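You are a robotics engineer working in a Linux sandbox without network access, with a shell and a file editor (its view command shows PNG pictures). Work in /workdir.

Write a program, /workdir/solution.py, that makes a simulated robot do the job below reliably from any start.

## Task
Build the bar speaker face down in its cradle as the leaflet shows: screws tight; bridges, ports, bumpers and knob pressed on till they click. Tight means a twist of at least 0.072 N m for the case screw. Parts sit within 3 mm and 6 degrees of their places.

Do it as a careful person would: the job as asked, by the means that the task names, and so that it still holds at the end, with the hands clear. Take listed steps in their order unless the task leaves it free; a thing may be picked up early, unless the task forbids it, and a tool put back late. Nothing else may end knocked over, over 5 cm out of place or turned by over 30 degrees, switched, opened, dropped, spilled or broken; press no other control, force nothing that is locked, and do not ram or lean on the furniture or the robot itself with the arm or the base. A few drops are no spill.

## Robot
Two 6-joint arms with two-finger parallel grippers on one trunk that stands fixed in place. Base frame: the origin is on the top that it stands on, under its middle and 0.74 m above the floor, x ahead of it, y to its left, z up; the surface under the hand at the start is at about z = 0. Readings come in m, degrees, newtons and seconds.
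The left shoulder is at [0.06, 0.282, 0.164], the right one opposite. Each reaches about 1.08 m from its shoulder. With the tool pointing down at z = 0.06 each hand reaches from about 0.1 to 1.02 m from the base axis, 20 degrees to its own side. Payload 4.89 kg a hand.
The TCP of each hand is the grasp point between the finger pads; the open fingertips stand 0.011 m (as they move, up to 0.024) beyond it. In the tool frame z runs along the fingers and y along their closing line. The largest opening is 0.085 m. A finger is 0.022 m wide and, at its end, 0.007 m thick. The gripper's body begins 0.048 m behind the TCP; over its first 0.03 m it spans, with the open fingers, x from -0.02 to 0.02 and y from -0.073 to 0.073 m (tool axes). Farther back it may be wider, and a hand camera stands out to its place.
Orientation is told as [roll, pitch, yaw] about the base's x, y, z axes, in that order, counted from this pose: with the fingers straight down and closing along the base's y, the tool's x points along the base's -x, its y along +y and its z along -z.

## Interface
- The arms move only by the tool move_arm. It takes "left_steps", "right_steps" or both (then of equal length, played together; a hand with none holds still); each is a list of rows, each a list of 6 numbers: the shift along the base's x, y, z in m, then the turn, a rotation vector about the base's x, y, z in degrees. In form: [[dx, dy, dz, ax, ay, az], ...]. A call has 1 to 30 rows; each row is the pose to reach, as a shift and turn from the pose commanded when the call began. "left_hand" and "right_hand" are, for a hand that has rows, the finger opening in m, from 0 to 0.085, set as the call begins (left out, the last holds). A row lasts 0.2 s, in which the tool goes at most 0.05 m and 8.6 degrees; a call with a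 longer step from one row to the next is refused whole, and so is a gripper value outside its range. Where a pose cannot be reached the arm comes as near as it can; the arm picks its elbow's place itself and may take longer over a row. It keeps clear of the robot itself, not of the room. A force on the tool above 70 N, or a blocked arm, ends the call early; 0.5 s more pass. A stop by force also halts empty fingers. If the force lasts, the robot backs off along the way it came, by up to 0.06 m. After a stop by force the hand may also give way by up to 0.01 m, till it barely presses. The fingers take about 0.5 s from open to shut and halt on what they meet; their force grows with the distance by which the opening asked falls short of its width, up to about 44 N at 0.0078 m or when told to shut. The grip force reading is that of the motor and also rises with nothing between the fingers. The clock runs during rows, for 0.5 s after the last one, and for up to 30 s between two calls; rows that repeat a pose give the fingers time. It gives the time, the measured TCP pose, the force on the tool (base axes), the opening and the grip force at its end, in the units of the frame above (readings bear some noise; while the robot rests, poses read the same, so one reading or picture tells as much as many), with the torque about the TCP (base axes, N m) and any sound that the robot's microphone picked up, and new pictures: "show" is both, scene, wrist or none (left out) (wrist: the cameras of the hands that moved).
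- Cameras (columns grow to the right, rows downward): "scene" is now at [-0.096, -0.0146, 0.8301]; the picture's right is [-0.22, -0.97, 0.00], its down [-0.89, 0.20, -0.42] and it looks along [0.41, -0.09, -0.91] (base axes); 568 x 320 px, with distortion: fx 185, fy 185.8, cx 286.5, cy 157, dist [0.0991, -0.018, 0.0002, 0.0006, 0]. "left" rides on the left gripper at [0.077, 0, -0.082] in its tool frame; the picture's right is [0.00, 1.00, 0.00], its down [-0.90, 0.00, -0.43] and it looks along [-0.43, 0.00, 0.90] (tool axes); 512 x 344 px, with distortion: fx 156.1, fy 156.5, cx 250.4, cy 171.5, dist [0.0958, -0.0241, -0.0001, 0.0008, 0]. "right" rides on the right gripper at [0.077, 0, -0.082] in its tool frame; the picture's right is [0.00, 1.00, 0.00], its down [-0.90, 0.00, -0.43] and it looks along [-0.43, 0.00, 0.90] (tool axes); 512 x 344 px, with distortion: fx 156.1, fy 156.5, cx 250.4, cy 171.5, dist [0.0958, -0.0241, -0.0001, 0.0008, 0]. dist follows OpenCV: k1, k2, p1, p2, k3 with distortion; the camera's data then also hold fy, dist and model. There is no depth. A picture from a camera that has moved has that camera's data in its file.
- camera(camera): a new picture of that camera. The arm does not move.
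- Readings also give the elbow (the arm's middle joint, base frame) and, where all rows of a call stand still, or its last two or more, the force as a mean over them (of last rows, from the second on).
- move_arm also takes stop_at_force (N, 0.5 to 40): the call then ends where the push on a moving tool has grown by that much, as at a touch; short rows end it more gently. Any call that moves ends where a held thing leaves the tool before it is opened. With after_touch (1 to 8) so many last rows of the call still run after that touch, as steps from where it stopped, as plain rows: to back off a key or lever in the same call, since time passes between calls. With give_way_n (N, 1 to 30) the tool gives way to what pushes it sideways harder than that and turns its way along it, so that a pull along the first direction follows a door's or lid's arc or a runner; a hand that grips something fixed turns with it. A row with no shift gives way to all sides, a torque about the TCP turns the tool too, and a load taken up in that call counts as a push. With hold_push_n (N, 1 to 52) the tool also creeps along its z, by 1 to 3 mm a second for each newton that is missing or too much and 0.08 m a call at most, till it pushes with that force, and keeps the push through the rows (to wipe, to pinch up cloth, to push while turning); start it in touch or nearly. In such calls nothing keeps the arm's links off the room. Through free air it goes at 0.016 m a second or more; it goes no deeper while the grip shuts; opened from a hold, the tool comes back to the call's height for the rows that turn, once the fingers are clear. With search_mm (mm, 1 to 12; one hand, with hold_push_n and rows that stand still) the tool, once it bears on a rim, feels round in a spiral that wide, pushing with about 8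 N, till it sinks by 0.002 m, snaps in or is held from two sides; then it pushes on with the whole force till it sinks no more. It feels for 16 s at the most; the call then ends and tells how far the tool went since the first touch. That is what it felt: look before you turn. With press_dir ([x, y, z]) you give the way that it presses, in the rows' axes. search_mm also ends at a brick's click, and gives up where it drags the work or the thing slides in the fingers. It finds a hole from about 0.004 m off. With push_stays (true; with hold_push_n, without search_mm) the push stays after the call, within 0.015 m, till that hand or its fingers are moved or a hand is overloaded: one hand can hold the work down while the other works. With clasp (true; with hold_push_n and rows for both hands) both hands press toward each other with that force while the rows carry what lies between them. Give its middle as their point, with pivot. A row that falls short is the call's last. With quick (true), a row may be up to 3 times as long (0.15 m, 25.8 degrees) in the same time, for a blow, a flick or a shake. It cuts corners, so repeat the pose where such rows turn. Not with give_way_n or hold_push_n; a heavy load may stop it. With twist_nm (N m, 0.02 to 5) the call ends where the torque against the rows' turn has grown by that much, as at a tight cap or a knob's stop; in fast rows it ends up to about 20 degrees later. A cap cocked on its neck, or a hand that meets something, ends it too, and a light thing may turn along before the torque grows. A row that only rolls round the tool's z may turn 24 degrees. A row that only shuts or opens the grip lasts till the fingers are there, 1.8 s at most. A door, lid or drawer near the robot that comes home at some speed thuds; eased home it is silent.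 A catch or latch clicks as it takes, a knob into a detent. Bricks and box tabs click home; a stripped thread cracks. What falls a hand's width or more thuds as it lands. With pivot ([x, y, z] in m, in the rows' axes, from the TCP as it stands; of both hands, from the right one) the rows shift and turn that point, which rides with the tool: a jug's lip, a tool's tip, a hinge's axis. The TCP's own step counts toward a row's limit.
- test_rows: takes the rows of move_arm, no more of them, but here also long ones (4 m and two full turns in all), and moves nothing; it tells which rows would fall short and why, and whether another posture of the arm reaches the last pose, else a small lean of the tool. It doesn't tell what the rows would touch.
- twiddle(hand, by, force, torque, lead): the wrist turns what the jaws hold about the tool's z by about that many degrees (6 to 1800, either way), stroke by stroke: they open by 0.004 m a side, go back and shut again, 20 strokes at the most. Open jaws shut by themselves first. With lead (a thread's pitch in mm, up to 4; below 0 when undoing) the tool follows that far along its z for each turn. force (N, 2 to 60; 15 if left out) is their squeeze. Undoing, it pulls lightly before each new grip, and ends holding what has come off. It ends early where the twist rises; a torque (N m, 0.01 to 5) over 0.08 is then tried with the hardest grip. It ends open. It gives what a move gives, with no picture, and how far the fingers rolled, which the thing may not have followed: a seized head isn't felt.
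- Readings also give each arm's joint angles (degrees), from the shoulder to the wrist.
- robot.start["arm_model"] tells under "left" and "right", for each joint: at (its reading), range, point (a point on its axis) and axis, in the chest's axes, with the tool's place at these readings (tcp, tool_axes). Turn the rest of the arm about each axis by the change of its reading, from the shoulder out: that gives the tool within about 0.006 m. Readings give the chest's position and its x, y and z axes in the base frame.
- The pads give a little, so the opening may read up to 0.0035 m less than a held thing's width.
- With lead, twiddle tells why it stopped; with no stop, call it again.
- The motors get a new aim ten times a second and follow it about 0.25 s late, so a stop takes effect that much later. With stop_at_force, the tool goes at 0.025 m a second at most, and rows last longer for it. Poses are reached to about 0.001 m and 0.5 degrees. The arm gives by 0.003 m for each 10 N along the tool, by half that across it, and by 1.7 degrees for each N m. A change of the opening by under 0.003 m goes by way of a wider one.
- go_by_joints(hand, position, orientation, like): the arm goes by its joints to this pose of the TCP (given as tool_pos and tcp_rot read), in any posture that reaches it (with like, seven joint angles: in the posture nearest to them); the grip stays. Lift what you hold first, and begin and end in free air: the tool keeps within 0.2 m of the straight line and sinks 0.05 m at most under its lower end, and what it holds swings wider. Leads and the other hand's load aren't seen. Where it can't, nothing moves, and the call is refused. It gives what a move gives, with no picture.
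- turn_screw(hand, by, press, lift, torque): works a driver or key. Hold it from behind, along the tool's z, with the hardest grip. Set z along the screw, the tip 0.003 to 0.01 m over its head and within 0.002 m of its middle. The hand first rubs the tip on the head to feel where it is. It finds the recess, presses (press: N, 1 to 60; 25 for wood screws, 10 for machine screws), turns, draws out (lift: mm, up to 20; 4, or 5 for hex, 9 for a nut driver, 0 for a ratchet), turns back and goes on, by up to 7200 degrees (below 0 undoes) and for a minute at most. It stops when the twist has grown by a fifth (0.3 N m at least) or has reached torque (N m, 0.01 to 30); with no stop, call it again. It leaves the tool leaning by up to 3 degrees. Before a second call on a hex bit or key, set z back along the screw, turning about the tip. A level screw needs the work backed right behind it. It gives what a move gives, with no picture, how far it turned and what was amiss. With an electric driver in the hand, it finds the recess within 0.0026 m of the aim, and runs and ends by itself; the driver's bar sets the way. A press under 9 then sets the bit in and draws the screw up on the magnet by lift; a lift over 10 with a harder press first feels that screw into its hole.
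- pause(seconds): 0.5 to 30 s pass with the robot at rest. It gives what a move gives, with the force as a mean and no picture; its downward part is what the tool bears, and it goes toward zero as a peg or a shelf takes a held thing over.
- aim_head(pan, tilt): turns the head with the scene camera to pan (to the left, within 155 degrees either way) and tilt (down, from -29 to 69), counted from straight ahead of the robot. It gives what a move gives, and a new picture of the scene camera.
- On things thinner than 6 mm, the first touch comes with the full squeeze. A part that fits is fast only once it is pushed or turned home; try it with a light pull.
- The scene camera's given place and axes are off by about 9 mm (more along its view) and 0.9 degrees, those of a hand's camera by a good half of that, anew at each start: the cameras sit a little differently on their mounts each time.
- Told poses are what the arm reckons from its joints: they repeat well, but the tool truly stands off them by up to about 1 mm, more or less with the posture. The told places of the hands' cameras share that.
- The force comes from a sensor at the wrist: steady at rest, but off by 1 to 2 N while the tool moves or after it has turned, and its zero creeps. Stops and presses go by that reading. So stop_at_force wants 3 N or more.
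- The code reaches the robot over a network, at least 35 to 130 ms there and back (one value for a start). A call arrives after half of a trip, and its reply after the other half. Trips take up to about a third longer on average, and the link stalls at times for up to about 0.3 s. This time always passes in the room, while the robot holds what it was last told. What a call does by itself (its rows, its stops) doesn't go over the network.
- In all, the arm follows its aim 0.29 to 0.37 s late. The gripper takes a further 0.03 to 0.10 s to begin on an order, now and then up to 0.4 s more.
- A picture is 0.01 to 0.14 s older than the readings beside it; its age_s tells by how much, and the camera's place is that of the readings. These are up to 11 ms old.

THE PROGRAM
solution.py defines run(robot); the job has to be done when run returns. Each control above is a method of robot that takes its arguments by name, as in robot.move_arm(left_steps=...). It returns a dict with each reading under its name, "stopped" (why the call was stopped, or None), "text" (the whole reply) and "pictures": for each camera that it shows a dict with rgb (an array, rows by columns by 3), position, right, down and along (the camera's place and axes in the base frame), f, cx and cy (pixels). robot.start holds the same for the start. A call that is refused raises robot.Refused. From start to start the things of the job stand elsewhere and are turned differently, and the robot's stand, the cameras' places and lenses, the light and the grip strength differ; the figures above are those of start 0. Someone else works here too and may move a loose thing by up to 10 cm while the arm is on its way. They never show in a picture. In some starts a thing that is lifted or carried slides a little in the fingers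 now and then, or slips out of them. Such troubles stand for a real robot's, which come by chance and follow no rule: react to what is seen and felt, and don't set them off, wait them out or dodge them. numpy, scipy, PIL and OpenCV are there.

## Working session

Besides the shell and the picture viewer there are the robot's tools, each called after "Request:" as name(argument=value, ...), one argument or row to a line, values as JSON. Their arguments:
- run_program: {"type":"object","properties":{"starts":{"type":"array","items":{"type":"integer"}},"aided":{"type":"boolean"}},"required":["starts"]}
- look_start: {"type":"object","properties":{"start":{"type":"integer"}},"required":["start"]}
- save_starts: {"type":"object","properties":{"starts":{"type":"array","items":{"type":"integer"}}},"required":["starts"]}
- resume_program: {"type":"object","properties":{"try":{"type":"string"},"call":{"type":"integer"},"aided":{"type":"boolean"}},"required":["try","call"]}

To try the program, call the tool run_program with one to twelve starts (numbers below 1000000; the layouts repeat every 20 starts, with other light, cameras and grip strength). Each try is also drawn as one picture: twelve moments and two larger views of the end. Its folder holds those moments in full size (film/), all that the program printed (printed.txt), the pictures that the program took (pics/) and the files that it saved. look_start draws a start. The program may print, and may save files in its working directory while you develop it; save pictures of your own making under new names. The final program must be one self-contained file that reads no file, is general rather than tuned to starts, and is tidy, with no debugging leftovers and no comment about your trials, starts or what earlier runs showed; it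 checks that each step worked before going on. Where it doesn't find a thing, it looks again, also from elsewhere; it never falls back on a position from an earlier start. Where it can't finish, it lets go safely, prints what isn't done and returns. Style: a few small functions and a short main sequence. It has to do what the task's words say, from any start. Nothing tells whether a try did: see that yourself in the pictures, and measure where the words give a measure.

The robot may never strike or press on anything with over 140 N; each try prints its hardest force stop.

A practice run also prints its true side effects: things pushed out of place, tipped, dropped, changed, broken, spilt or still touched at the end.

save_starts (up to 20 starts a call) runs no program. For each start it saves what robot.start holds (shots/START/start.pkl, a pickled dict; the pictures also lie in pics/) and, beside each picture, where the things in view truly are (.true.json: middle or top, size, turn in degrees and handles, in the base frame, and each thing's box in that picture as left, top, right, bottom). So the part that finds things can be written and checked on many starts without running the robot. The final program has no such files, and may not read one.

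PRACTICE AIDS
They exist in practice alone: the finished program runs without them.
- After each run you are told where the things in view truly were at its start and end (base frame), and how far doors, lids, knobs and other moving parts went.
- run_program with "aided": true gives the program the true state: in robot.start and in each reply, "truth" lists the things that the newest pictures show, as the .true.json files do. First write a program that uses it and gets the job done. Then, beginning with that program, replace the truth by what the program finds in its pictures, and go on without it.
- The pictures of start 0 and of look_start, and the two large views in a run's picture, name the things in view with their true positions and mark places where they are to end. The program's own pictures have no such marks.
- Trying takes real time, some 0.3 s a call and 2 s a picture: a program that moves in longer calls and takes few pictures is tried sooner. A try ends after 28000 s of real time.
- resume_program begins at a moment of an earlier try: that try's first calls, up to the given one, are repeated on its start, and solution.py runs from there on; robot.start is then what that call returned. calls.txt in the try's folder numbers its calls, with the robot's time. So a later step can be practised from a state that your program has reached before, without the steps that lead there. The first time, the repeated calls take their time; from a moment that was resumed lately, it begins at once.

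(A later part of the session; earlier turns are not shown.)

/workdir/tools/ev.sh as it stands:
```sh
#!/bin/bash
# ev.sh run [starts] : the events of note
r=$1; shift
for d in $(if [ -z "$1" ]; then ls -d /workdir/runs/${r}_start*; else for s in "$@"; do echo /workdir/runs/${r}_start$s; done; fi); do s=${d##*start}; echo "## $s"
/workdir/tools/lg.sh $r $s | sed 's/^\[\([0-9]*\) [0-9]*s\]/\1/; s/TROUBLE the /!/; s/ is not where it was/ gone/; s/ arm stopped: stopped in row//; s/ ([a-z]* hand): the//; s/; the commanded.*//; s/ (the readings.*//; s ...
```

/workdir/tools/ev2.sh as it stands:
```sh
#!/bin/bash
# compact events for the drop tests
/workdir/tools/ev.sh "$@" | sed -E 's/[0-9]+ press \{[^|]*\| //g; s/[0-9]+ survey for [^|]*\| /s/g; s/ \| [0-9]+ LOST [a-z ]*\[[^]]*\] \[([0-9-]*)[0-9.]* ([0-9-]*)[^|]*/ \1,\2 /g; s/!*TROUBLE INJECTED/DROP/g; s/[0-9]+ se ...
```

Request:
run_program(
  starts=[229,230,232,233,236,237],
  aided=true,
)

```text
start 229: the program ran to its end; ended at 2500 s after 1459 calls; force stops 0; side effects: none; picture: runs/044_start229/film.png
truly, at the start (base frame, m): front housing middle [0.435, 0.107, 0.022], turned -101.0 degrees; steel mesh disc middle [0.146, 0.057, 0.003], turned 0.0 degrees; bar driver middle [0.195, 0.535, 0.012], turned 110.0 degrees; steel mesh disc middle [0.349, 0.328, 0.003], turned 10.0 degrees; bar driver middle [0.381, 0.609, 0.012], turned 59.0 degrees; blue cell pack middle [0.1, 0.144, 0.01], turned 31.0 degrees; sound board middle [0.2, 0.451, 0.024], turned -87.0 degrees; rear shell middle [0.364, -0.23, 0.019], turned 1.0 degrees; driver bridge middle [0.325, 0.399, 0.004], turned 171.0 degrees; driver bridge middle [0.587, 0.352, 0.004], turned 44.0 degrees; case screw middle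 [0.466, -0.15, 0.01], turned -22.0 degrees; case screw middle [0.37, -0.129, 0.01], turned -31.0 degrees; case screw middle [0.399, -0.098, 0.01], turned -176.0 degrees; bass port middle [0.177, 0.359, 0.011], turned -12.0 degrees; rubber bumper middle [0.445, 0.371, 0.006], turned 143.0 degrees; bass port middle [0.116, 0.256, 0.011], turned -122.0 degrees
truly, at the end (base frame, m): front housing middle [0.29, 0.07, 0.034], turned -90.0 degrees; sound board middle [0.291, 0.032, 0.045], turned -89.0 degrees; rear shell middle [0.291, 0.07, 0.055], turned -90.0 degrees; case screw middle [0.325, 0.231, 0.057], turned 127.0 degrees; case screw middle [0.256, -0.09, 0.057], turned -151.0 degrees; bass port middle [0.317, -0.008, 0.055], turned 78.0 degrees; rubber bumper middle [0.291, 0.192, 0.064], turned 127.0 degrees; bass port middle [0.316, 0.148, 0.055], turned 158.0 degrees; rubber bumper middle [0.292, -0.052, 0.064], turned -124.0 degrees; ribbed knob middle [0.279, 0.022, 0.067], turned 117.0 degrees; large coil middle [0.28, -0.9, 0.014], turned -90.0 degrees; medium coil middle [0.28, -0.825, 0.011], turned -90.0 degrees
GAVE UP the mesh disc is not where it was
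GAVE UP the driver did not go in

start 230: the program ran to its end; ended at 207 s after 137 calls; force stops 0; side effects: none; picture: runs/044_start230/film.png
truly, at the start (base frame, m): front housing middle [0.418, 0.013, 0.022], turned -92.0 degrees; steel mesh disc middle [0.211, 0.286, 0.003], turned -96.0 degrees; bar driver middle [0.571, 0.361, 0.012], turned -122.0 degrees; bar driver middle [0.131, 0.078, 0.012], turned 51.0 degrees; blue cell pack middle [0.443, 0.227, 0.01], turned -9.0 degrees; sound board middle [0.526, 0.513, 0.024], turned -113.0 degrees; rear shell middle [0.413, -0.285, 0.019], turned 3.0 degrees; driver bridge middle [0.471, 0.351, 0.004], turned -87.0 degrees; driver bridge middle [0.425, 0.318, 0.004], turned -96.0 degrees; case screw middle [0.34, -0.203, 0.01], turned 141.0 degrees; bass port middle [0.323, 0.472, 0.011], turned -74.0 degrees; rubber bumper middle [0.06, 0.314, 0.006], turned -147.0 degrees; bass port middle [0.338, 0.255, 0.011], turned 85.0 degrees; rubber bumper middle [0.279, 0.308, 0.006], turned -150.0 degrees; ribbed knob middle [0.367, 0.352, 0.008], turned 36.0 degrees; leaflet middle [0.617, 0.026, 0.133], turned -90.0 degrees
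truly, at the end (base frame, m): front housing middle [0.272, 0.021, 0.057], turned -90.0 degrees; steel mesh disc middle [0.211, 0.286, 0.003], turned -96.0 degrees; bar driver middle [0.571, 0.361, 0.012], turned -122.0 degrees; bar driver middle [0.131, 0.078, 0.012], turned 51.0 degrees; blue cell pack middle [0.443, 0.227, 0.01], turned -9.0 degrees; sound board middle [0.526, 0.513, 0.024], turned -113.0 degrees; rear shell middle [0.413, -0.285, 0.019], turned 3.0 degrees; driver bridge middle [0.471, 0.351, 0.004], turned -87.0 degrees; driver bridge middle [0.425, 0.318, 0.004], turned -96.0 degrees; case screw middle [0.34, -0.203, 0.01], turned 141.0 degrees; case screw middle [0.207, -0.302, 0.01], turned -179.0 degrees; case screw middle [0.131, -0.264, 0.01], turned 1.0 degrees; case screw middle [0.139, 0.003, 0.01], turned 102.0 degrees; bass port middle [0.323, 0.472, 0.011], turned -74.0 degrees; rubber bumper middle [0.06, 0.314, 0.006], turned -147.0 degrees; bass port middle [0.338, 0.255, 0.011], turned 85.0 degrees
GAVE UP the front housing is out of reach

start 232: the program ran to its end; ended at 2139 s after 1407 calls; force stops 0; side effects: none; picture: runs/044_start232/film.png
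truly, at the start (base frame, m): front housing middle [0.42, 0.124, 0.022], turned -92.0 degrees; steel mesh disc middle [0.184, 0.355, 0.003], turned 33.0 degrees; bar driver middle [0.667, 0.501, 0.012], turned -57.0 degrees; steel mesh disc middle [0.059, 0.185, 0.003], turned 13.0 degrees; bar driver middle [0.267, 0.444, 0.012], turned -6.0 degrees; blue cell pack middle [0.189, 0.583, 0.01], turned -40.0 degrees; sound board middle [0.302, 0.598, 0.024], turned 107.0 degrees; rear shell middle [0.403, -0.165, 0.019], turned 1.0 degrees; driver bridge middle [0.463, 0.452, 0.004], turned -138.0 degrees; driver bridge middle [0.596, 0.4, 0.004], turned 113.0 degrees; case screw middle [0.244, -0.081, 0.01], turned -153.0 degrees; bass port middle [0.382, 0.34, 0.011], turned 102.0 degrees; rubber bumper middle [0.5, 0.367, 0.006], turned 155.0 degrees; bass port middle [0.35, 0.533, 0.011], turned 71.0 degrees; rubber bumper middle [0.434, 0.64, 0.006], turned -126.0 degrees; ribbed knob middle [0.685, 0.369, 0.008], turned 77.0 degrees
truly, at the end (base frame, m): front housing middle [0.291, 0.12, 0.034], turned -90.0 degrees; sound board middle [0.291, 0.082, 0.045], turned -90.0 degrees; rear shell middle [0.292, 0.119, 0.055], turned -90.0 degrees; case screw middle [0.326, 0.28, 0.057], turned 158.0 degrees; case screw middle [0.256, -0.04, 0.057], turned -156.0 degrees; bass port middle [0.317, 0.041, 0.055], turned -146.0 degrees; rubber bumper middle [0.292, 0.241, 0.064], turned -135.0 degrees; bass port middle [0.317, 0.197, 0.055], turned 22.0 degrees; rubber bumper middle [0.292, -0.003, 0.064], turned 141.0 degrees; ribbed knob middle [0.279, 0.072, 0.067], turned 68.0 degrees; large coil middle [0.28, -0.85, 0.014], turned -90.0 degrees; medium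 coil middle [0.28, -0.775, 0.011], turned -90.0 degrees

start 233: the program ran to its end; ended at 1764 s after 1082 calls; force stops 0; side effects: none; picture: runs/044_start233/film.png
truly, at the start (base frame, m): front housing middle [0.44, -0.03, 0.022], turned -90.0 degrees; steel mesh disc middle [0.378, 0.229, 0.003], turned 87.0 degrees; bar driver middle [0.273, 0.226, 0.012], turned -125.0 degrees; steel mesh disc middle [0.23, 0.479, 0.003], turned 24.0 degrees; bar driver middle [0.128, 0.276, 0.012], turned -100.0 degrees; blue cell pack middle [0.41, 0.446, 0.01], turned -28.0 degrees; sound board middle [0.387, 0.343, 0.024], turned 158.0 degrees; rear shell middle [0.439, -0.326, 0.019], turned 4.0 degrees; driver bridge middle [0.456, 0.247, 0.004], turned -97.0 degrees; driver bridge middle [0.635, 0.357, 0.004], turned -155.0 degrees; case screw middle [0.352, -0.532, 0.01], turned 173.0 degrees; case screw middle [0.39, -0.247, 0.01], turned 47.0 degrees; bass port middle [0.065, 0.087, 0.011], turned -43.0 degrees; rubber bumper middle [0.576, 0.229, 0.006], turned -107.0 degrees; bass port middle [0.253, 0.371, 0.011], turned 173.0 degrees; rubber bumper middle [0.543, 0.297, 0.006], turned 124.0 degrees
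truly, at the end (base frame, m): front housing middle [0.29, -0.03, 0.034], turned -90.0 degrees; sound board middle [0.291, -0.068, 0.045], turned -89.0 degrees; rear shell middle [0.291, -0.03, 0.055], turned -90.0 degrees; case screw middle [0.326, 0.13, 0.057], turned 9.0 degrees; case screw middle [0.255, -0.19, 0.057], turned 32.0 degrees; bass port middle [0.316, 0.047, 0.055], turned 37.0 degrees; rubber bumper middle [0.292, 0.092, 0.064], turned -90.0 degrees; rubber bumper middle [0.29, -0.152, 0.064], turned 75.0 degrees; ribbed knob middle [0.279, -0.078, 0.067], turned -158.0 degrees; medium coil middle [0.28, -0.925, 0.011], turned -90.0 degrees; large coil middle [0.28, -1.0, 0.014], turned -90.0 degrees
GAVE UP the port is out of reach

start 236: the program ran to its end; ended at 1869 s after 1165 calls; force stops 0; side effects: none; picture: runs/044_start236/film.png
truly, at the start (base frame, m): front housing middle [0.444, 0.004, 0.022], turned -88.0 degrees; steel mesh disc middle [0.252, 0.521, 0.003], turned 172.0 degrees; bar driver middle [0.288, 0.44, 0.012], turned -1.0 degrees; steel mesh disc middle [-0.004, 0.164, 0.003], turned 10.0 degrees; bar driver middle [0.232, 0.318, 0.012], turned 3.0 degrees; blue cell pack middle [0.433, 0.431, 0.01], turned -67.0 degrees; sound board middle [0.095, 0.141, 0.024], turned 112.0 degrees; rear shell middle [0.399, -0.275, 0.019], turned -1.0 degrees; driver bridge middle [0.612, 0.322, 0.004], turned -39.0 degrees; driver bridge middle [0.499, 0.338, 0.004], turned 13.0 degrees; case screw middle [0.389, -0.512, 0.01], turned 104.0 degrees; case screw middle [0.133, -0.114, 0.01], turned 25.0 degrees; case screw middle [0.188, -0.462, 0.01], turned -46.0 degrees; bass port middle [0.219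, 0.415, 0.011], turned -126.0 degrees; rubber bumper middle [0.155, 0.497, 0.006], turned -17.0 degrees; bass port middle [0.013, 0.296, 0.011], turned -98.0 degrees
truly, at the end (base frame, m): front housing middle [0.29, 0.019, 0.034], turned -90.0 degrees; sound board middle [0.291, -0.019, 0.045], turned -90.0 degrees; rear shell middle [0.291, 0.019, 0.055], turned -90.0 degrees; case screw middle [0.255, -0.141, 0.057], turned -32.0 degrees; case screw middle [0.325, 0.18, 0.057], turned 32.0 degrees; bass port middle [0.316, 0.097, 0.055], turned 46.0 degrees; rubber bumper middle [0.291, 0.141, 0.064], turned 170.0 degrees; bass port middle [0.315, -0.059, 0.055], turned 126.0 degrees; rubber bumper middle [0.29, -0.103, 0.064], turned 73.0 degrees; ribbed knob middle [0.279, -0.029, 0.067], turned -166.0 degrees; medium coil middle [0.28, -0.875, 0.011], turned -90.0 degrees; large coil middle [0.28, -0.95, 0.014], turned -90.0 degrees

start 237: the program ran to its end; ended at 1987 s after 1289 calls; force stops 0; side effects: none; picture: runs/044_start237/film.png
truly, at the start (base frame, m): front housing middle [0.443, 0.029, 0.022], turned -92.0 degrees; steel mesh disc middle [0.088, 0.101, 0.003], turned 142.0 degrees; bar driver middle [0.388, 0.267, 0.012], turned -84.0 degrees; steel mesh disc middle [0.19, 0.428, 0.003], turned 163.0 degrees; bar driver middle [0.417, 0.346, 0.012], turned -180.0 degrees; blue cell pack middle [0.137, 0.299, 0.01], turned 6.0 degrees; sound board middle [0.352, 0.427, 0.024], turned -24.0 degrees; rear shell middle [0.399, -0.277, 0.019], turned -2.0 degrees; driver bridge middle [0.506, 0.275, 0.004], turned 26.0 degrees; driver bridge middle [0.542, 0.401, 0.004], turned 88.0 degrees; case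 screw middle [0.377, -0.186, 0.01], turned -21.0 degrees; bass port middle [0.151, 0.503, 0.011], turned -159.0 degrees; rubber bumper middle [0.172, 0.142, 0.006], turned -170.0 degrees; bass port middle [0.266, 0.443, 0.011], turned 174.0 degrees; rubber bumper middle [0.633, 0.265, 0.006], turned -2.0 degrees; ribbed knob middle [0.471, 0.453, 0.008], turned -73.0 degrees
truly, at the end (base frame, m): front housing middle [0.291, 0.02, 0.034], turned -90.0 degrees; sound board middle [0.291, -0.018, 0.045], turned -90.0 degrees; rear shell middle [0.291, 0.02, 0.055], turned -90.0 degrees; case screw middle [0.326, 0.18, 0.057], turned 92.0 degrees; case screw middle [0.255, -0.14, 0.057], turned 43.0 degrees; bass port middle [0.317, 0.098, 0.055], turned -97.0 degrees; rubber bumper middle [0.292, 0.142, 0.064], turned -172.0 degrees; bass port middle [0.316, -0.058, 0.055], turned 169.0 degrees; rubber bumper middle [0.291, -0.102, 0.064], turned 57.0 degrees; ribbed knob middle [0.279, -0.028, 0.067], turned -147.0 degrees; medium coil middle [0.28, -0.875, 0.011], turned -90.0 degrees; large coil middle [0.28, -0.95, 0.014], turned -90.0 degrees
GAVE UP the driver did not go in
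```

```bash
cd /workdir && ls && wc -l src/* && W=420 tools/ev2.sh 044 229 230 233 237
```

```text
build.sh
dev
pics
runs
shots
solution.py
src
start0
tools
v
  195 src/10_geometry.py
  165 src/20_kinds.py
  201 src/30_view.py
  185 src/35_find.py
  142 src/37_strays.py
  171 src/40_arm.py
   90 src/50_bench.py
  196 src/60_worker.py
  250 src/70_handling.py
  206 src/80_build.py
   39 src/90_main.py
 1840 total
## 229
<front> 120 DROP 363,92 | 
<mesh> 173 DROP 289,182 | 206 MET SOMETHING 59.5 0.0 | 207 MISSED | 232 !mesh disc gone | 242 MET SOMETHING 69.3 0.1 | 243 MISSED | 268 !mesh disc gone | 278 MET SOMETHING 69.3 0.1 | 279 MISSED | 304 !mesh disc gone | GAVE UP the mesh disc gone [(146 57 3 0) (282 188 24 162)] | 323 DROP 217,7 | 
<driver> 388 DROP 330,371 | 430 !driver did not go in | aside | 452 !driver did not go in | aside | 474 !driver did not go in | GAVE UP the driver did not go in [(424 228 12 0)] | aside | 
<bridge> 515 DROP 324,311 | 550 MET SOMETHING 21.7 0.3 | 551 MISSED | 578 !bridge gone | 607 !bridge gone | aside | 
<sound> s693 DROP 330,350 | aside | 
<cell> s776 DROP 242,110 | aside | aside | 
<screw> p972 DROP 290,-92 | 1059 DROP 154,-68 | 
<bumper> aside | 
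<port> 1191 DROP 206,205 | 1256 DROP 358,270 | aside | aside | 
<knob> 1398 DROP 278,21 | 
## 230
<front> 120 DROP 289,25 | 134 !front housing is out of reach | 134 !front housing is out of reach | 134 !front housing is out of reach | GAVE UP the front housing is out of reach [(272 21 57 90)] | 
## 233
<front> 121 DROP 403,-25 | 
<mesh> 174 DROP 317,126 | aside | 253 !left 3 slip 234,481 | aside | 
<driver> 356 DROP 278,126 | 
<bridge> 416 DROP 451,211 | 474 DROP 433,193 | 
<sound> 532 DROP 356,178 | 
<cell> 591 DROP 302,41 | aside | aside | 
<rear> 735 DROP 327,-100 | 
<bumper> 883 DROP 479,228 | 
<port> 968 DROP 341,285 | 993 !port is out of reach | 1014 !port is out of reach | 1014 !port is out of reach | 1014 !port is out of reach | 1014 !port is out of reach | GAVE UP the port is out of reach [(315 48 100 1) (147 473 11 73)] | 
<knob> 1027 DROP 484,233 | 
## 237
<front> 120 DROP 367,29 | 
<mesh> ss209 DROP 128,106 | saside | 
<driver> 332 DROP 289,132 | 372 !driver did not go in | aside | 394 !driver did not go in | aside | 416 !driver did not go in | GAVE UP the driver did not go in [(424 203 12 0) (291 129 29 180)] | aside | 436 DROP 398,144 | 
<bridge> 495 DROP 487,343 | 
<sound> 596 !sound board gone | 609 DROP 326,119 | 
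<cell> 668 DROP 242,271 | 
<rear> 731 DROP 351,-150 | 
<screw> 777 DROP 255,181 | aside | 930 DROP 170,-15 | 964 MISSED | 989 !screw gone | aside | 
<bumper> 1065 DROP 213,143 | aside | 
<port> aside | aside | 
<knob> 1238 DROP 407,293 | 
```

```bash
cd /workdir && cat src/60_worker.py src/70_handling.py
```

```text
# ---------------------------------------------------------------- getting about

ROOM, LEAST_ROOM = 12.0, 4.0
LOAD_LEEWAY = 3.0       # a held part may come so much closer to things than the hand
HOVER = 45.0
MOTOR_CAPS = 1.55       # how far they stand out of the wrist, in radii of its links
CLUTTER = 65.0          # about how high the things on the mat get

# Where the camera goes to look over the bench: distance and bearing from the arm's axis, height and pitch.
FIRST_SURVEY = [(300, -85, 260, 20), (290, -38, 260, 20), (290, 10, 260, 20), (290, 58, 260, 20),
                (400, 25, 280, 0), (370, -5, 280, -5), (410, -32, 280, 0)]
CLOSER_SURVEY = [(400, -75, 220, 5), (220, -105, 220, 30), (220, -60, 220, 30), (220, -15, 220, 30), (220, 35, 220, 30),
                 (340, 40, 220, 10), (470, 15, 230, 5), (540, 0, 240, 5), (540, -16, 240, 5), (560, -30, 240, 5),
                 (400, -15, 220, 10), (480, -50, 230, 5)]

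# The height of the TCP and the pitches of the hand, the best first, for looking at one place.
WIDELY, CLOSELY = (145, (25, 0, -25, 45)), (LOW, (-25, 0, 25, 45))


@dataclass
class Load:
    kind: Kind
    pose: np.ndarray        # in the hand's frame
    width: float
    origin: np.ndarray      # where it was picked up
    rest: Lie               # how it can be set down


class Worker:
    """The robot at the bench: one arm works while the other is parked."""

    def __init__(self, robot):
        readings = dict(robot.start)
        self.arms = [Arm(robot, side, readings) for side in ("right", "left")]
        self.arm = None
        self.load = None
        self.misses = []        # poses of the hand at which a grip has failed
        self.bench = Bench()

    def room(self, arm, pose, load=None):
        """How far the hand, its wrist and its load keep off the wall, the leaflet and the rest of the robot."""
        limbs, other = arm.limbs(pose), self.arms[arm is self.arms[0]]
        wrist = np.vstack([limbs[4, 4:], *limbs[5:]])
        bulk = np.vstack([wrist, balls(apply(pose, hand_points(round(load.width) if load else 85)))])
        if load:
            bulk = np.vstack([bulk, balls(apply(pose @ load.pose, load.kind.points[::3]), -LOAD_LEEWAY)])
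        fixed = np.minimum(self.bench.room(bulk[:, :3]) - MOTOR_CAPS * bulk[:, 3], distance(STAND + COLLARS, bulk[:, :3]) - bulk[:, 3])
        return min(fixed.min(), np.min(wrist[:, 2] - wrist[:, 3]) - CLUTTER,
                   gap_between(bulk, np.vstack([*limbs[:3], *other.parked_limbs])))

    def room_over(self, arm, pose, load=None):
        """The least room at this pose and on the way up from it; none if it is out of the arm's range."""
        if not arm.in_range(pose):
            return 0.0
        way_up = pose, above(pose, 20), above(pose, HOVER), at_height(above(pose, HOVER), TRAVEL)
        return min(self.room(arm, p, load) for p in way_up)

    def routes(self, arm, start, goal, load):
        """The ways with room to the goal: straight, along a lane in front of the leaflet, or high over everything."""
        out = above(start, HOVER) if reaches_under(start) else start
        room = min(ROOM, *(self.room(arm, at_height(p, max(p[2, 3], LOW)), load) - 2 for p in (out, goal)))
        ways = [(TRAVEL, [])]
        for cradle, ahead in itertools.product(self.bench.built[:1], (0, 40, 80)):
            x, y = cradle.pose[:2, 3] + (ahead, 0)
            turn = [(x, y, start), (x, y, goal)]
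            ways += [(TRAVEL, turn), (TRAVEL, [(x + 40, start[1, 3], start)] + turn)]
        ways += [(TRAVEL + 15, places) for _, places in ways] if load else [(LOW, [])]
        ways += [(HIGH, []), (HIGH, [(*arm.hub[:2, 3], pose) for pose in (start, goal)])]
        for room, (height, places) in itertools.product((room, room / 2), ways):
            up, over = (at_height(pose, max(pose[2, 3], height)) for pose in (out, goal))
            stops = [start, out, up, *(frame(x, y, height, yaw=angles(pose)[2]) for x, y, pose in places), over, goal]
            route = [pose for a, b in zip(stops, stops[1:]) if a is not b for pose in arm.way(a, b)]
            if all(pose[2, 3] < min(height, TRAVEL) - 1 or self.room(arm, pose, load) > room for pose in route):
                yield route

    def travel(self, goal, gap=None, then=()):
        """Goes to the goal if it and the poses after it can be reached; tells whether it did."""
        arm = self.arm
        if arm.in_range(goal) and self.room(arm, goal, self.load) > LEAST_ROOM:
            for route in self.routes(arm, arm.pose, goal, self.load):
                if arm.can_follow(route, then):
                    clear = next((k for k, pose in enumerate([arm.pose] + route[:-1]) if pose[2, 3] > LOW - 5), 0)
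                    if gap is not None and clear:       # low down the fingers would push against things
                        arm.follow(route[:clear])
                        route = route[clear - 1:]
                    arm.follow(route, gap, rest=1)
                    return True
        return False

    def use(self, arm):
        if arm is not self.arm:
            if self.arm:
                if not self.travel(self.arm.hub):
                    raise Trouble(f"the {self.arm.side} arm finds no way back")
                self.arm.move(self.arm.parked)
            self.arm = arm
            if arm:
                arm.move(arm.hub)

    def look_from(self, poses):
        return [self.arm.look() for pose in poses if self.room(self.arm, pose) > ROOM and self.travel(pose, 85)]

    def survey(self, stations):
        arm = self.arm
        return self.look_from(camera_at(*arm.around(radius, bearing), z, arm.sign * bearing, pitch)
                              for radius, bearing, z, pitch in stations)

    def calibrate(self):
        """Finds the cradle, and how the camera really sits on the hand by looking at the cradle from all sides."""
        arm = self.arm
        views = self.look_from([camera_at(280, 0, 330, 0, 15)])
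        cradle = find_cradle(views)
        x, y = cradle[:2, 3]
        ahead = self.look_from([camera_at(x - 10, y, 250, 0, -20)])
        near = x, y + arm.sign * 127
        heading = arm.heading(frame(*near))
        yaws = heading + np.clip(np.sort(wrap(np.arange(45, 360, 90) - heading)), -150, 150)
        views += self.look_from([frame(x, y - arm.sign * 100, TRAVEL, yaw=-arm.sign * 90)] + [frame(*near, 150, yaw=a) for a in yaws])
        for yaw in yaws[::-1]:
            arm.move(frame(*near, 75, yaw=yaw), rest=1)
            views.append(arm.look())

        def place(values):
            arm.mount = CAMERA @ frame(*values[:6])
            for view in views + ahead:
                view.pose = view.hand @ arm.mount
            return cradle @ frame(*values[6:8], yaw=values[8])

        found = fit(CRADLE, place, [6, 6, 6, 0.6, 0.6, 0.6, 10, 10, 2], views, (16, 12, 8, 5, 3, 1.5, 1.5))
        log("calibrated", arm.side, found.values, found.support)
        if found.support < 0.6:
            raise Trouble("the cradle was not found")
        self.bench.built = self.bench.built or [Thing(CRADLE, turned(found.pose, 180 * (found.pose[0, 1] < 0)))]
        arm.offset = (self.bench.built[0].pose - found.pose)[:3, 3]
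        return views[:1] + ahead

    def get_ready(self):
        for arm in self.arms:
            for pose in (at_height(arm.pose, HIGH), at_height(arm.hub, HIGH), arm.parked):
                arm.move(pose)
        views = []
        for arm in self.arms:
            self.use(arm)
            views += self.calibrate() + self.survey(FIRST_SURVEY)
        self.bench.find_bounds(views)
        self.bench.take_in(views, sure=True)
        if sum(t.kind is SCREW for t in self.bench.known) < len(SCREW_PLACES):      # later the work may hide one
            self.follow_leads(SCREW, views, self.bench.built[0].pose[:3, 3], 240)

    def stations(self, arm, place, height, pitches):
        """Poses of the hand from which its camera sees the place, one for each side that has room."""
        for bearing in range(0, 360, 45):
            for pitch, twist in itertools.product(pitches, (0, 45, -45, 90, -90, 135, -135)):
                pose = frame(0, 0, height, 0, pitch, arm.heading(frame(*place)) + twist)
                x, y, z = (pose @ CAMERA)[:3, 3] - place
                pose = frame(*apply(frame(-x, -y, yaw=bearing), (z / 2, 0, 0))) @ pose
                right, down, depth = apply(inverse(pose @ CAMERA), place)
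                if abs(right) < 0.8 * depth and -0.7 * depth < down < 0.05 * depth and self.room_over(arm, pose) > ROOM:
                    yield pose
                    break

    def views_of(self, place, way):
        choices = [(arm, list(self.stations(arm, place, *way))) for arm in self.arms]
        arm, poses = max(choices, key=lambda choice: min(len(choice[1]), 5) + 1.5 * (choice[0] is self.arm))
        self.use(arm)
        return self.look_from(poses[::1 + len(poses) // 6])

    def follow_leads(self, kind, views, centre, radius):
        """Looks closely at what in this circle may be a new part of this kind; tells whether there is one."""
        leads = self.bench.leads(kind, views, centre, radius)
        return any(self.bench.identify(kind, place, self.views_of(place, CLOSELY)) for place in leads)

    def look_for(self, kind, views, centre, radius):
        before = len(self.bench.known)
        if views:
            self.bench.take_in(views)
        return len(self.bench.known) > before if kind in HALVES else self.follow_leads(kind, views, centre, radius)

    def look_around(self, kind, *places):
        """Looks for a part that has gone, around one place after the other."""
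        return any(self.look_for(kind, self.views_of(place, WIDELY), place, 220) for place in np.multiply(places, (1, 1, 0)))

    def find(self, kind):
        """A loose part of this kind; looks over the bench again if none is known."""
        arms = sorted(self.arms, key=lambda arm: arm is not self.arm)
        surveys = [([], self.arm), *itertools.product((CLOSER_SURVEY, FIRST_SURVEY), arms)]
        while not (things := [t for t in self.bench.loose if t.kind is kind and t.sure]):
            if not surveys:
                raise Trouble(f"no {kind.name} was found")
            stations, arm = surveys.pop(0)
            log("survey for", kind.name, arm.side, len(stations))
            self.use(arm)
            self.look_for(kind, self.survey(stations), self.arm.pose[:3, 3], np.inf)
        return things[0]


# ---------------------------------------------------------------- picking up and setting down

RELEASE = 4.0                   # how much wider than a part the fingers open to let it go
LEAST_SPARE = 5.0               # and to come for it where there is little room
LEAST_BITE = 4.5                # how far inside the pads the middle of a screw's head has to be
FULL_LEAN = 60                  # of a hand that grips a toppled part to right it

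# How the hand comes, in the part's frame, and its load once it has shut: fingers that come askew turn the part.
Hold = namedtuple("Hold", "cost arm opening reach load final")


def hand_on(grip, lean):
    """The hand's pose in the part's frame; a leaning hand grips with the lower corners of its pads."""
    corner = np.sign(lean)
    return frame(grip.x, grip.y, grip.tip, yaw=grip.yaw) @ frame(2 * corner, pitch=lean) @ frame(-11 * corner, 0, fingertip(grip.width))


def crowding(worker, arm, pose, load, obstacles):
    """A cost for coming close to other things, to the robot itself, to the ends of the arm's range and to a miss."""
    room, gap = worker.room_over(arm, pose, load), load.width if load else 85
    if room < LEAST_ROOM:
        return np.inf
    clearance = distance(hand_solids(gap), apply(inverse(pose), obstacles)).min(initial=99)
    grounded = apply(pose, hand_points(round(gap)))[:, 2].min() < -0.2
    strain = abs(arm.twist(pose)) / 90 + np.linalg.norm(arm.span(pose)) / 150
    misses = sum(apart(pose, miss) < 20 and pose[:3, 1] @ miss[:3, 1] > 0.9 for miss in worker.misses)
    return 2 * max(0, 5 - clearance) + 50 * (clearance < 1 or grounded) + max(0, 25 - room) ** 2 / 40 + strain + 25 * misses


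def toppled_grips(kind, lie):
    """Grips on a part that lies so, each with a lean and the tilt to which it rights the part."""
    pose = kind.resting((0, 0, 0), 0, lie)
    across, z = np.ptp(apply(pose, kind.points)[:, 1]), apply(pose, kind.waist)[2]
    tip, height = max(0.6, z - 12), 23 if kind in HALVES else kind.points[:, 2].max()
    if across > 85:
        x = apply(pose, (0, 0, height / 2))[0]
        return [(Grip(x, 0, 2 * z - 0.75 * height, yaw, height), 0, lie.tilt / 2) for yaw in (90, -90)]
    righting = Grip((z - tip) / np.tan(np.radians(FULL_LEAN)) - 4.5, 0, tip, 0, across)
    lifting = [Grip(x, 0, tip, yaw, across, 45 + abs(x)) for yaw in (0, 180) for x in (0, -6, 6)]
    lifting += [Grip(0, 0, tip, yaw, height, 45) for yaw in (90, 270) if abs(lie.tilt - 90) < 10]
    return [(righting, FULL_LEAN, max(0, lie.tilt - kind.roll)), *itertools.product(lifting, kind.leans, [lie.tilt])]


def hands_on(thing):
    """Each grip and lean, with the hand's pose in the part's frame and how the part can be set down."""
    kind = thing.kind
    if is_toppled(thing.pose):
        lie = max(kind.toppled, key=lambda lie: kind.resting((0, 0, 0), 0, lie)[2, :3] @ thing.pose[2, :3])
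        for grip, lean, rest in toppled_grips(kind, lie):
            yield grip, lean, inverse(kind.resting((0, 0, 0), 0, lie)) @ hand_on(grip, lean), Lie(rest, lie.spin)
    else:
        for grip, lean in itertools.product(kind.grips, kind.leans):
            x, _, z = apply(inverse(hand_on(grip, lean)), kind.waist)
            if kind is not SCREW or min(11 - abs(x), z + fingertip(grip.width)) > LEAST_BITE:
                yield grip, lean, hand_on(grip, lean), UPRIGHT


def holds_for(worker, thing, targets):
    """The ways to grip a part, wherever it lies; from a final one it can be set on one of the targets."""
    kind, toppled = thing.kind, is_toppled(thing.pose)
    turns = [0] if toppled and tilt(thing.pose) < 150 and kind is not MESH else range(0, 360, kind.period or 15)
    skews = [0, 15, -15, 30, -30] if kind is BRIDGE and not toppled else [0]
    if kind is MESH and thing.middle[2] > 4.5:      # only flat on the mat can it be felt which way up it is
        targets = []
    for arm, (grip, lean, hand, rest) in itertools.product(worker.arms, hands_on(thing)):
        load = Load(kind, inverse(hand), grip.width, thing.pose, rest)
        final = (grip.final and not rest.tilt and (lean == 0 or kind is SCREW)
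                 and any(worker.room_over(arm, target @ hand, load) > ROOM for target in targets))
        for turn, skew, spare in itertools.product(turns, skews, (kind.spare, LEAST_SPARE)):
            opening = (grip.width + 22 * abs(np.sin(np.radians(skew)))) / np.cos(np.radians(skew)) + spare
            if opening < 90:
                cost = grip.cost + (abs(lean) + abs(skew)) / 5 + 20 * (skew != 0 or not final)
                cost += 2 * (arm is not worker.arm) + 1.5 * (kind.spare - spare)
                reach = frame(yaw=turn) @ frame(grip.x, yaw=skew) @ frame(-grip.x) @ hand
                yield Hold(cost, arm, min(85, opening), reach, load, final and skew == 0)


def best_first(worker, thing, holds):
    """The holds for which there is room, by their own cost and that of their crowding."""
    obstacles, weighed = worker.bench.obstacles(thing.pose), []
    foreign = obstacles[gap_to([thing], obstacles) > 0.5]
    for hold in sorted(holds, key=lambda h: h.cost):
        while weighed and weighed[0].cost < hold.cost:
            yield weighed.pop(0)
        pose, coming = thing.pose @ hold.reach, replace(hold.load, pose=inverse(hold.reach), width=hold.opening)
        hidden = covered(worker.bench.built, thing.middle[None], (over(thing, hold.reach) @ CAMERA)[:3, 3])[0]
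        jaws = [Solid(0, 0, -fingertip(hold.load.width), 0, 22, hold.opening)]
        caught = np.any(distance(jaws, apply(inverse(pose), foreign)) < 0)
        cost = hold.cost + 30 * hidden + 50 * caught + crowding(worker, hold.arm, pose, coming, obstacles)
        if cost < np.inf:
            weighed = sorted(weighed + [hold._replace(cost=cost)], key=lambda h: h.cost)
    yield from weighed


def over(thing, hand):
    """Where the hand starts to go down on a part."""
    return thing.pose @ raised(hand, HOVER) if 3 < tilt(thing.pose) < 55 else above(thing.pose @ hand, HOVER)


def approach(worker, thing, targets):
    """Brings a hand over the part; gives the hold that it is set for."""
    for hold in best_first(worker, thing, holds_for(worker, thing, targets)):
        pose, load = thing.pose @ hold.reach, hold.load
        onward = (route for target in targets for route in worker.routes(hold.arm, pose, target @ inverse(load.pose), load))
        if thing.kind not in HALVES or load.rest.tilt or any(onward):
            worker.use(hold.arm)
            then = [over(thing, hold.reach), pose, at_height(above(pose, HOVER), TRAVEL)]
            if any(worker.travel(at_height(pose @ frame(z=back), TRAVEL), load.width + 50, then) for back in (70, 0)):
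                log("hold", thing.kind.name, thing.pose[:2, 3].round(), hold.arm.side, "cost %.1f" % hold.cost, angles(pose)[1:].round(), hold.final)
                return hold
    worker.bench.loose.sort(key=lambda t: t is thing)
    raise Trouble(f"the {thing.kind.name} is out of reach")


def look_again(worker, thing, support):
    """Notes the exact place of a part; if it has gone, looks around for it."""
    view = worker.arm.look()
    worker.bench.bare |= chart([view], [MAT])[0] > 0
    found = fit_level(thing.kind, thing.pose, [view], others=worker.bench.built)
    log("seen", thing.kind.name, found.values, "sup %.2f" % found.support)
    if found.support < support or apart(found.pose, thing.pose) > 7:
        lose_track(worker, thing)
    thing.pose = found.pose


def lose_track(worker, thing):
    worker.bench.loose.remove(thing)
    worker.look_around(thing.kind, thing.middle)
    raise Trouble(f"the {thing.kind.name} is not where it was")


def is_holding(arm, width):
    return max(0.75 * width - 1, width - 4.5) < arm.gap < width + 1.5 and arm.read("grasp_force") > 3


def check_way_up(arm, mesh):
    """A mesh disc looks much the same from both sides, but upside down its middle stands higher."""
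    start = frame(*mesh.pose[:2, 3], LOW, yaw=angles(arm.pose)[2])
    arm.move(start)
    height = arm.feel(apply(mesh.pose, MESH_FLOOR))
    arm.move(start)
    log("mesh floor", height)
    if height > 2.2:
        mesh.pose = mesh.pose @ frame(z=6, roll=180)
        raise Trouble("the mesh disc lies upside down")


def pick_up(worker, thing, targets):
    """Grips a part; tells whether it can go to one of the targets in this hold."""
    _, arm, opening, reach, load, final = approach(worker, thing, targets)
    look_again(worker, thing, 0.3)
    if final and thing.kind is MESH:
        check_way_up(arm, thing)
    arm.move(over(thing, reach), load.width + 50, rest=1)
    look_again(worker, thing, 0.4)
    arm.grip(opening)
    is_down = arm.feel_down(thing.pose @ reach, 5) < 2.5
    if is_down:
        arm.grip(load.width - thing.kind.squeeze)
    log("gripped" if is_down else "MET SOMETHING", arm.gap, arm.read("grasp_force"))
    if not is_down or not is_holding(arm, load.width):
        arm.grip(opening)
        log("MISSED")
        worker.misses.append(arm.pose)
        lose_track(worker, thing)
    x, _, z = (inverse(arm.pose) @ thing.pose @ reach)[:3, 3]
    worker.load = replace(load, pose=frame(x, 0, z) @ load.pose)
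    worker.bench.loose.remove(thing)
    worker.bench.bare |= gap_to([thing], BENCH + (0, 0, 1)) < 16
    return final


def carry(worker, targets):
    """Brings the load over the handiest of the targets; gives that one, or None if there is no way."""
    hand, obstacles = inverse(worker.load.pose), worker.bench.obstacles(targets[0])
    released = replace(worker.load, width=worker.load.width + RELEASE)
    costs = [crowding(worker, worker.arm, target @ hand, released, obstacles) for target in targets]
    for cost, target in sorted(zip(costs, targets), key=lambda pair: pair[0]):
        pose = target @ hand
        if cost < np.inf and worker.travel(raised(pose, HOVER), then=[pose, pose @ frame(z=HOVER)]):
            return target
    return None


def let_go(worker):
    arm, load = worker.arm, worker.load
    pose = arm.pose @ load.pose
    arm.grip(load.width + RELEASE)
    worker.load = None
    arm.move(arm.pose @ frame(z=HOVER), step=20)
    return pose


def free_targets(worker):
    """For one free place after the other, the poses there that suit the load; a long part goes back where it lay."""
    arm, load, bench = worker.arm, worker.load, worker.bench
    if load.kind in HALVES:
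        home = bench.homes[load.kind]
        yield [load.kind.resting(home[:3, 3], angles(home)[2] + yaw, load.rest) for yaw in (90, -90)]
        return
    lift = max(0, -apply(load.kind.resting((0, 0, 0), 0, load.rest) @ inverse(load.pose), hand_points(round(load.width)))[:, 2].min())
    for place in bench.free_places(np.r_[arm.around(400, -30), 0]):
        if np.linalg.norm(place[:2] - arm.axis) > NEAREST + 40 and place[0] < bench.built[0].pose[0, 3] + 140:
            yaws = range(0, 360, 30)
            if load.rest.tilt:
                hand, obstacles = hand_on(Grip(0, 0, 1, 0, 0), FULL_LEAN), bench.obstacles(frame(*place))
                yaws = [yaw for yaw in yaws if crowding(worker, arm, frame(*place, yaw=yaw) @ hand, None, obstacles) < 8]
            if yaws:
                yield [load.kind.resting(place + (0, 0, lift), yaw, load.rest) for yaw in yaws]


def set_aside(worker):
    """Sets the load on a free place where it is easy to grip."""
    arm, load = worker.arm, worker.load
    for targets in free_targets(worker):
        target = carry(worker, targets)
        if target is not None:
            arm.feel_down(raised(target @ inverse(load.pose), -4), 10)
            pose = frame(*(let_go(worker) - target)[:2, 3]) @ target
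            log("set aside", target[:2, 3], load.rest)
            if is_toppled(load.origin):
                worker.look_around(load.kind, apply(pose, load.kind.waist))
            else:
                worker.bench.loose.insert(0, Thing(load.kind, pose))
            return
    raise Trouble(f"there is no free place for the {load.kind.name}")


def clear_around(worker, thing):
    """Takes a close neighbour away from a part on which a grip has failed."""
    points = apply(thing.pose, thing.kind.points)
    close = [t for t in worker.bench.loose if t is not thing and t.sure and t.kind not in HALVES and gap_to([t], points).min() < 20]
    if close and any(gap_to([thing], miss[:3, 3]) < 30 for miss in worker.misses):
        pick_up(worker, close[len(worker.misses) % len(close)], [])
        set_aside(worker)


def recover(worker):
    """Frees the hand after a trouble, and looks for a part that has slipped out of it."""
    arm, load = worker.arm, worker.load
    if load and not is_holding(arm, load.width):
        log("LOST", load.kind.name, load.origin[:2, 3], arm.pose[:3, 3], arm.gap)
        arm.grip(load.width)
        worker.load = None
        here, back = arm.pose[:3, 3], (load.origin - arm.pose)[:3, 3]
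        worker.look_around(load.kind, here + 60 * unit(back), here + 0.8 * back)
    elif load:
        set_aside(worker)
```

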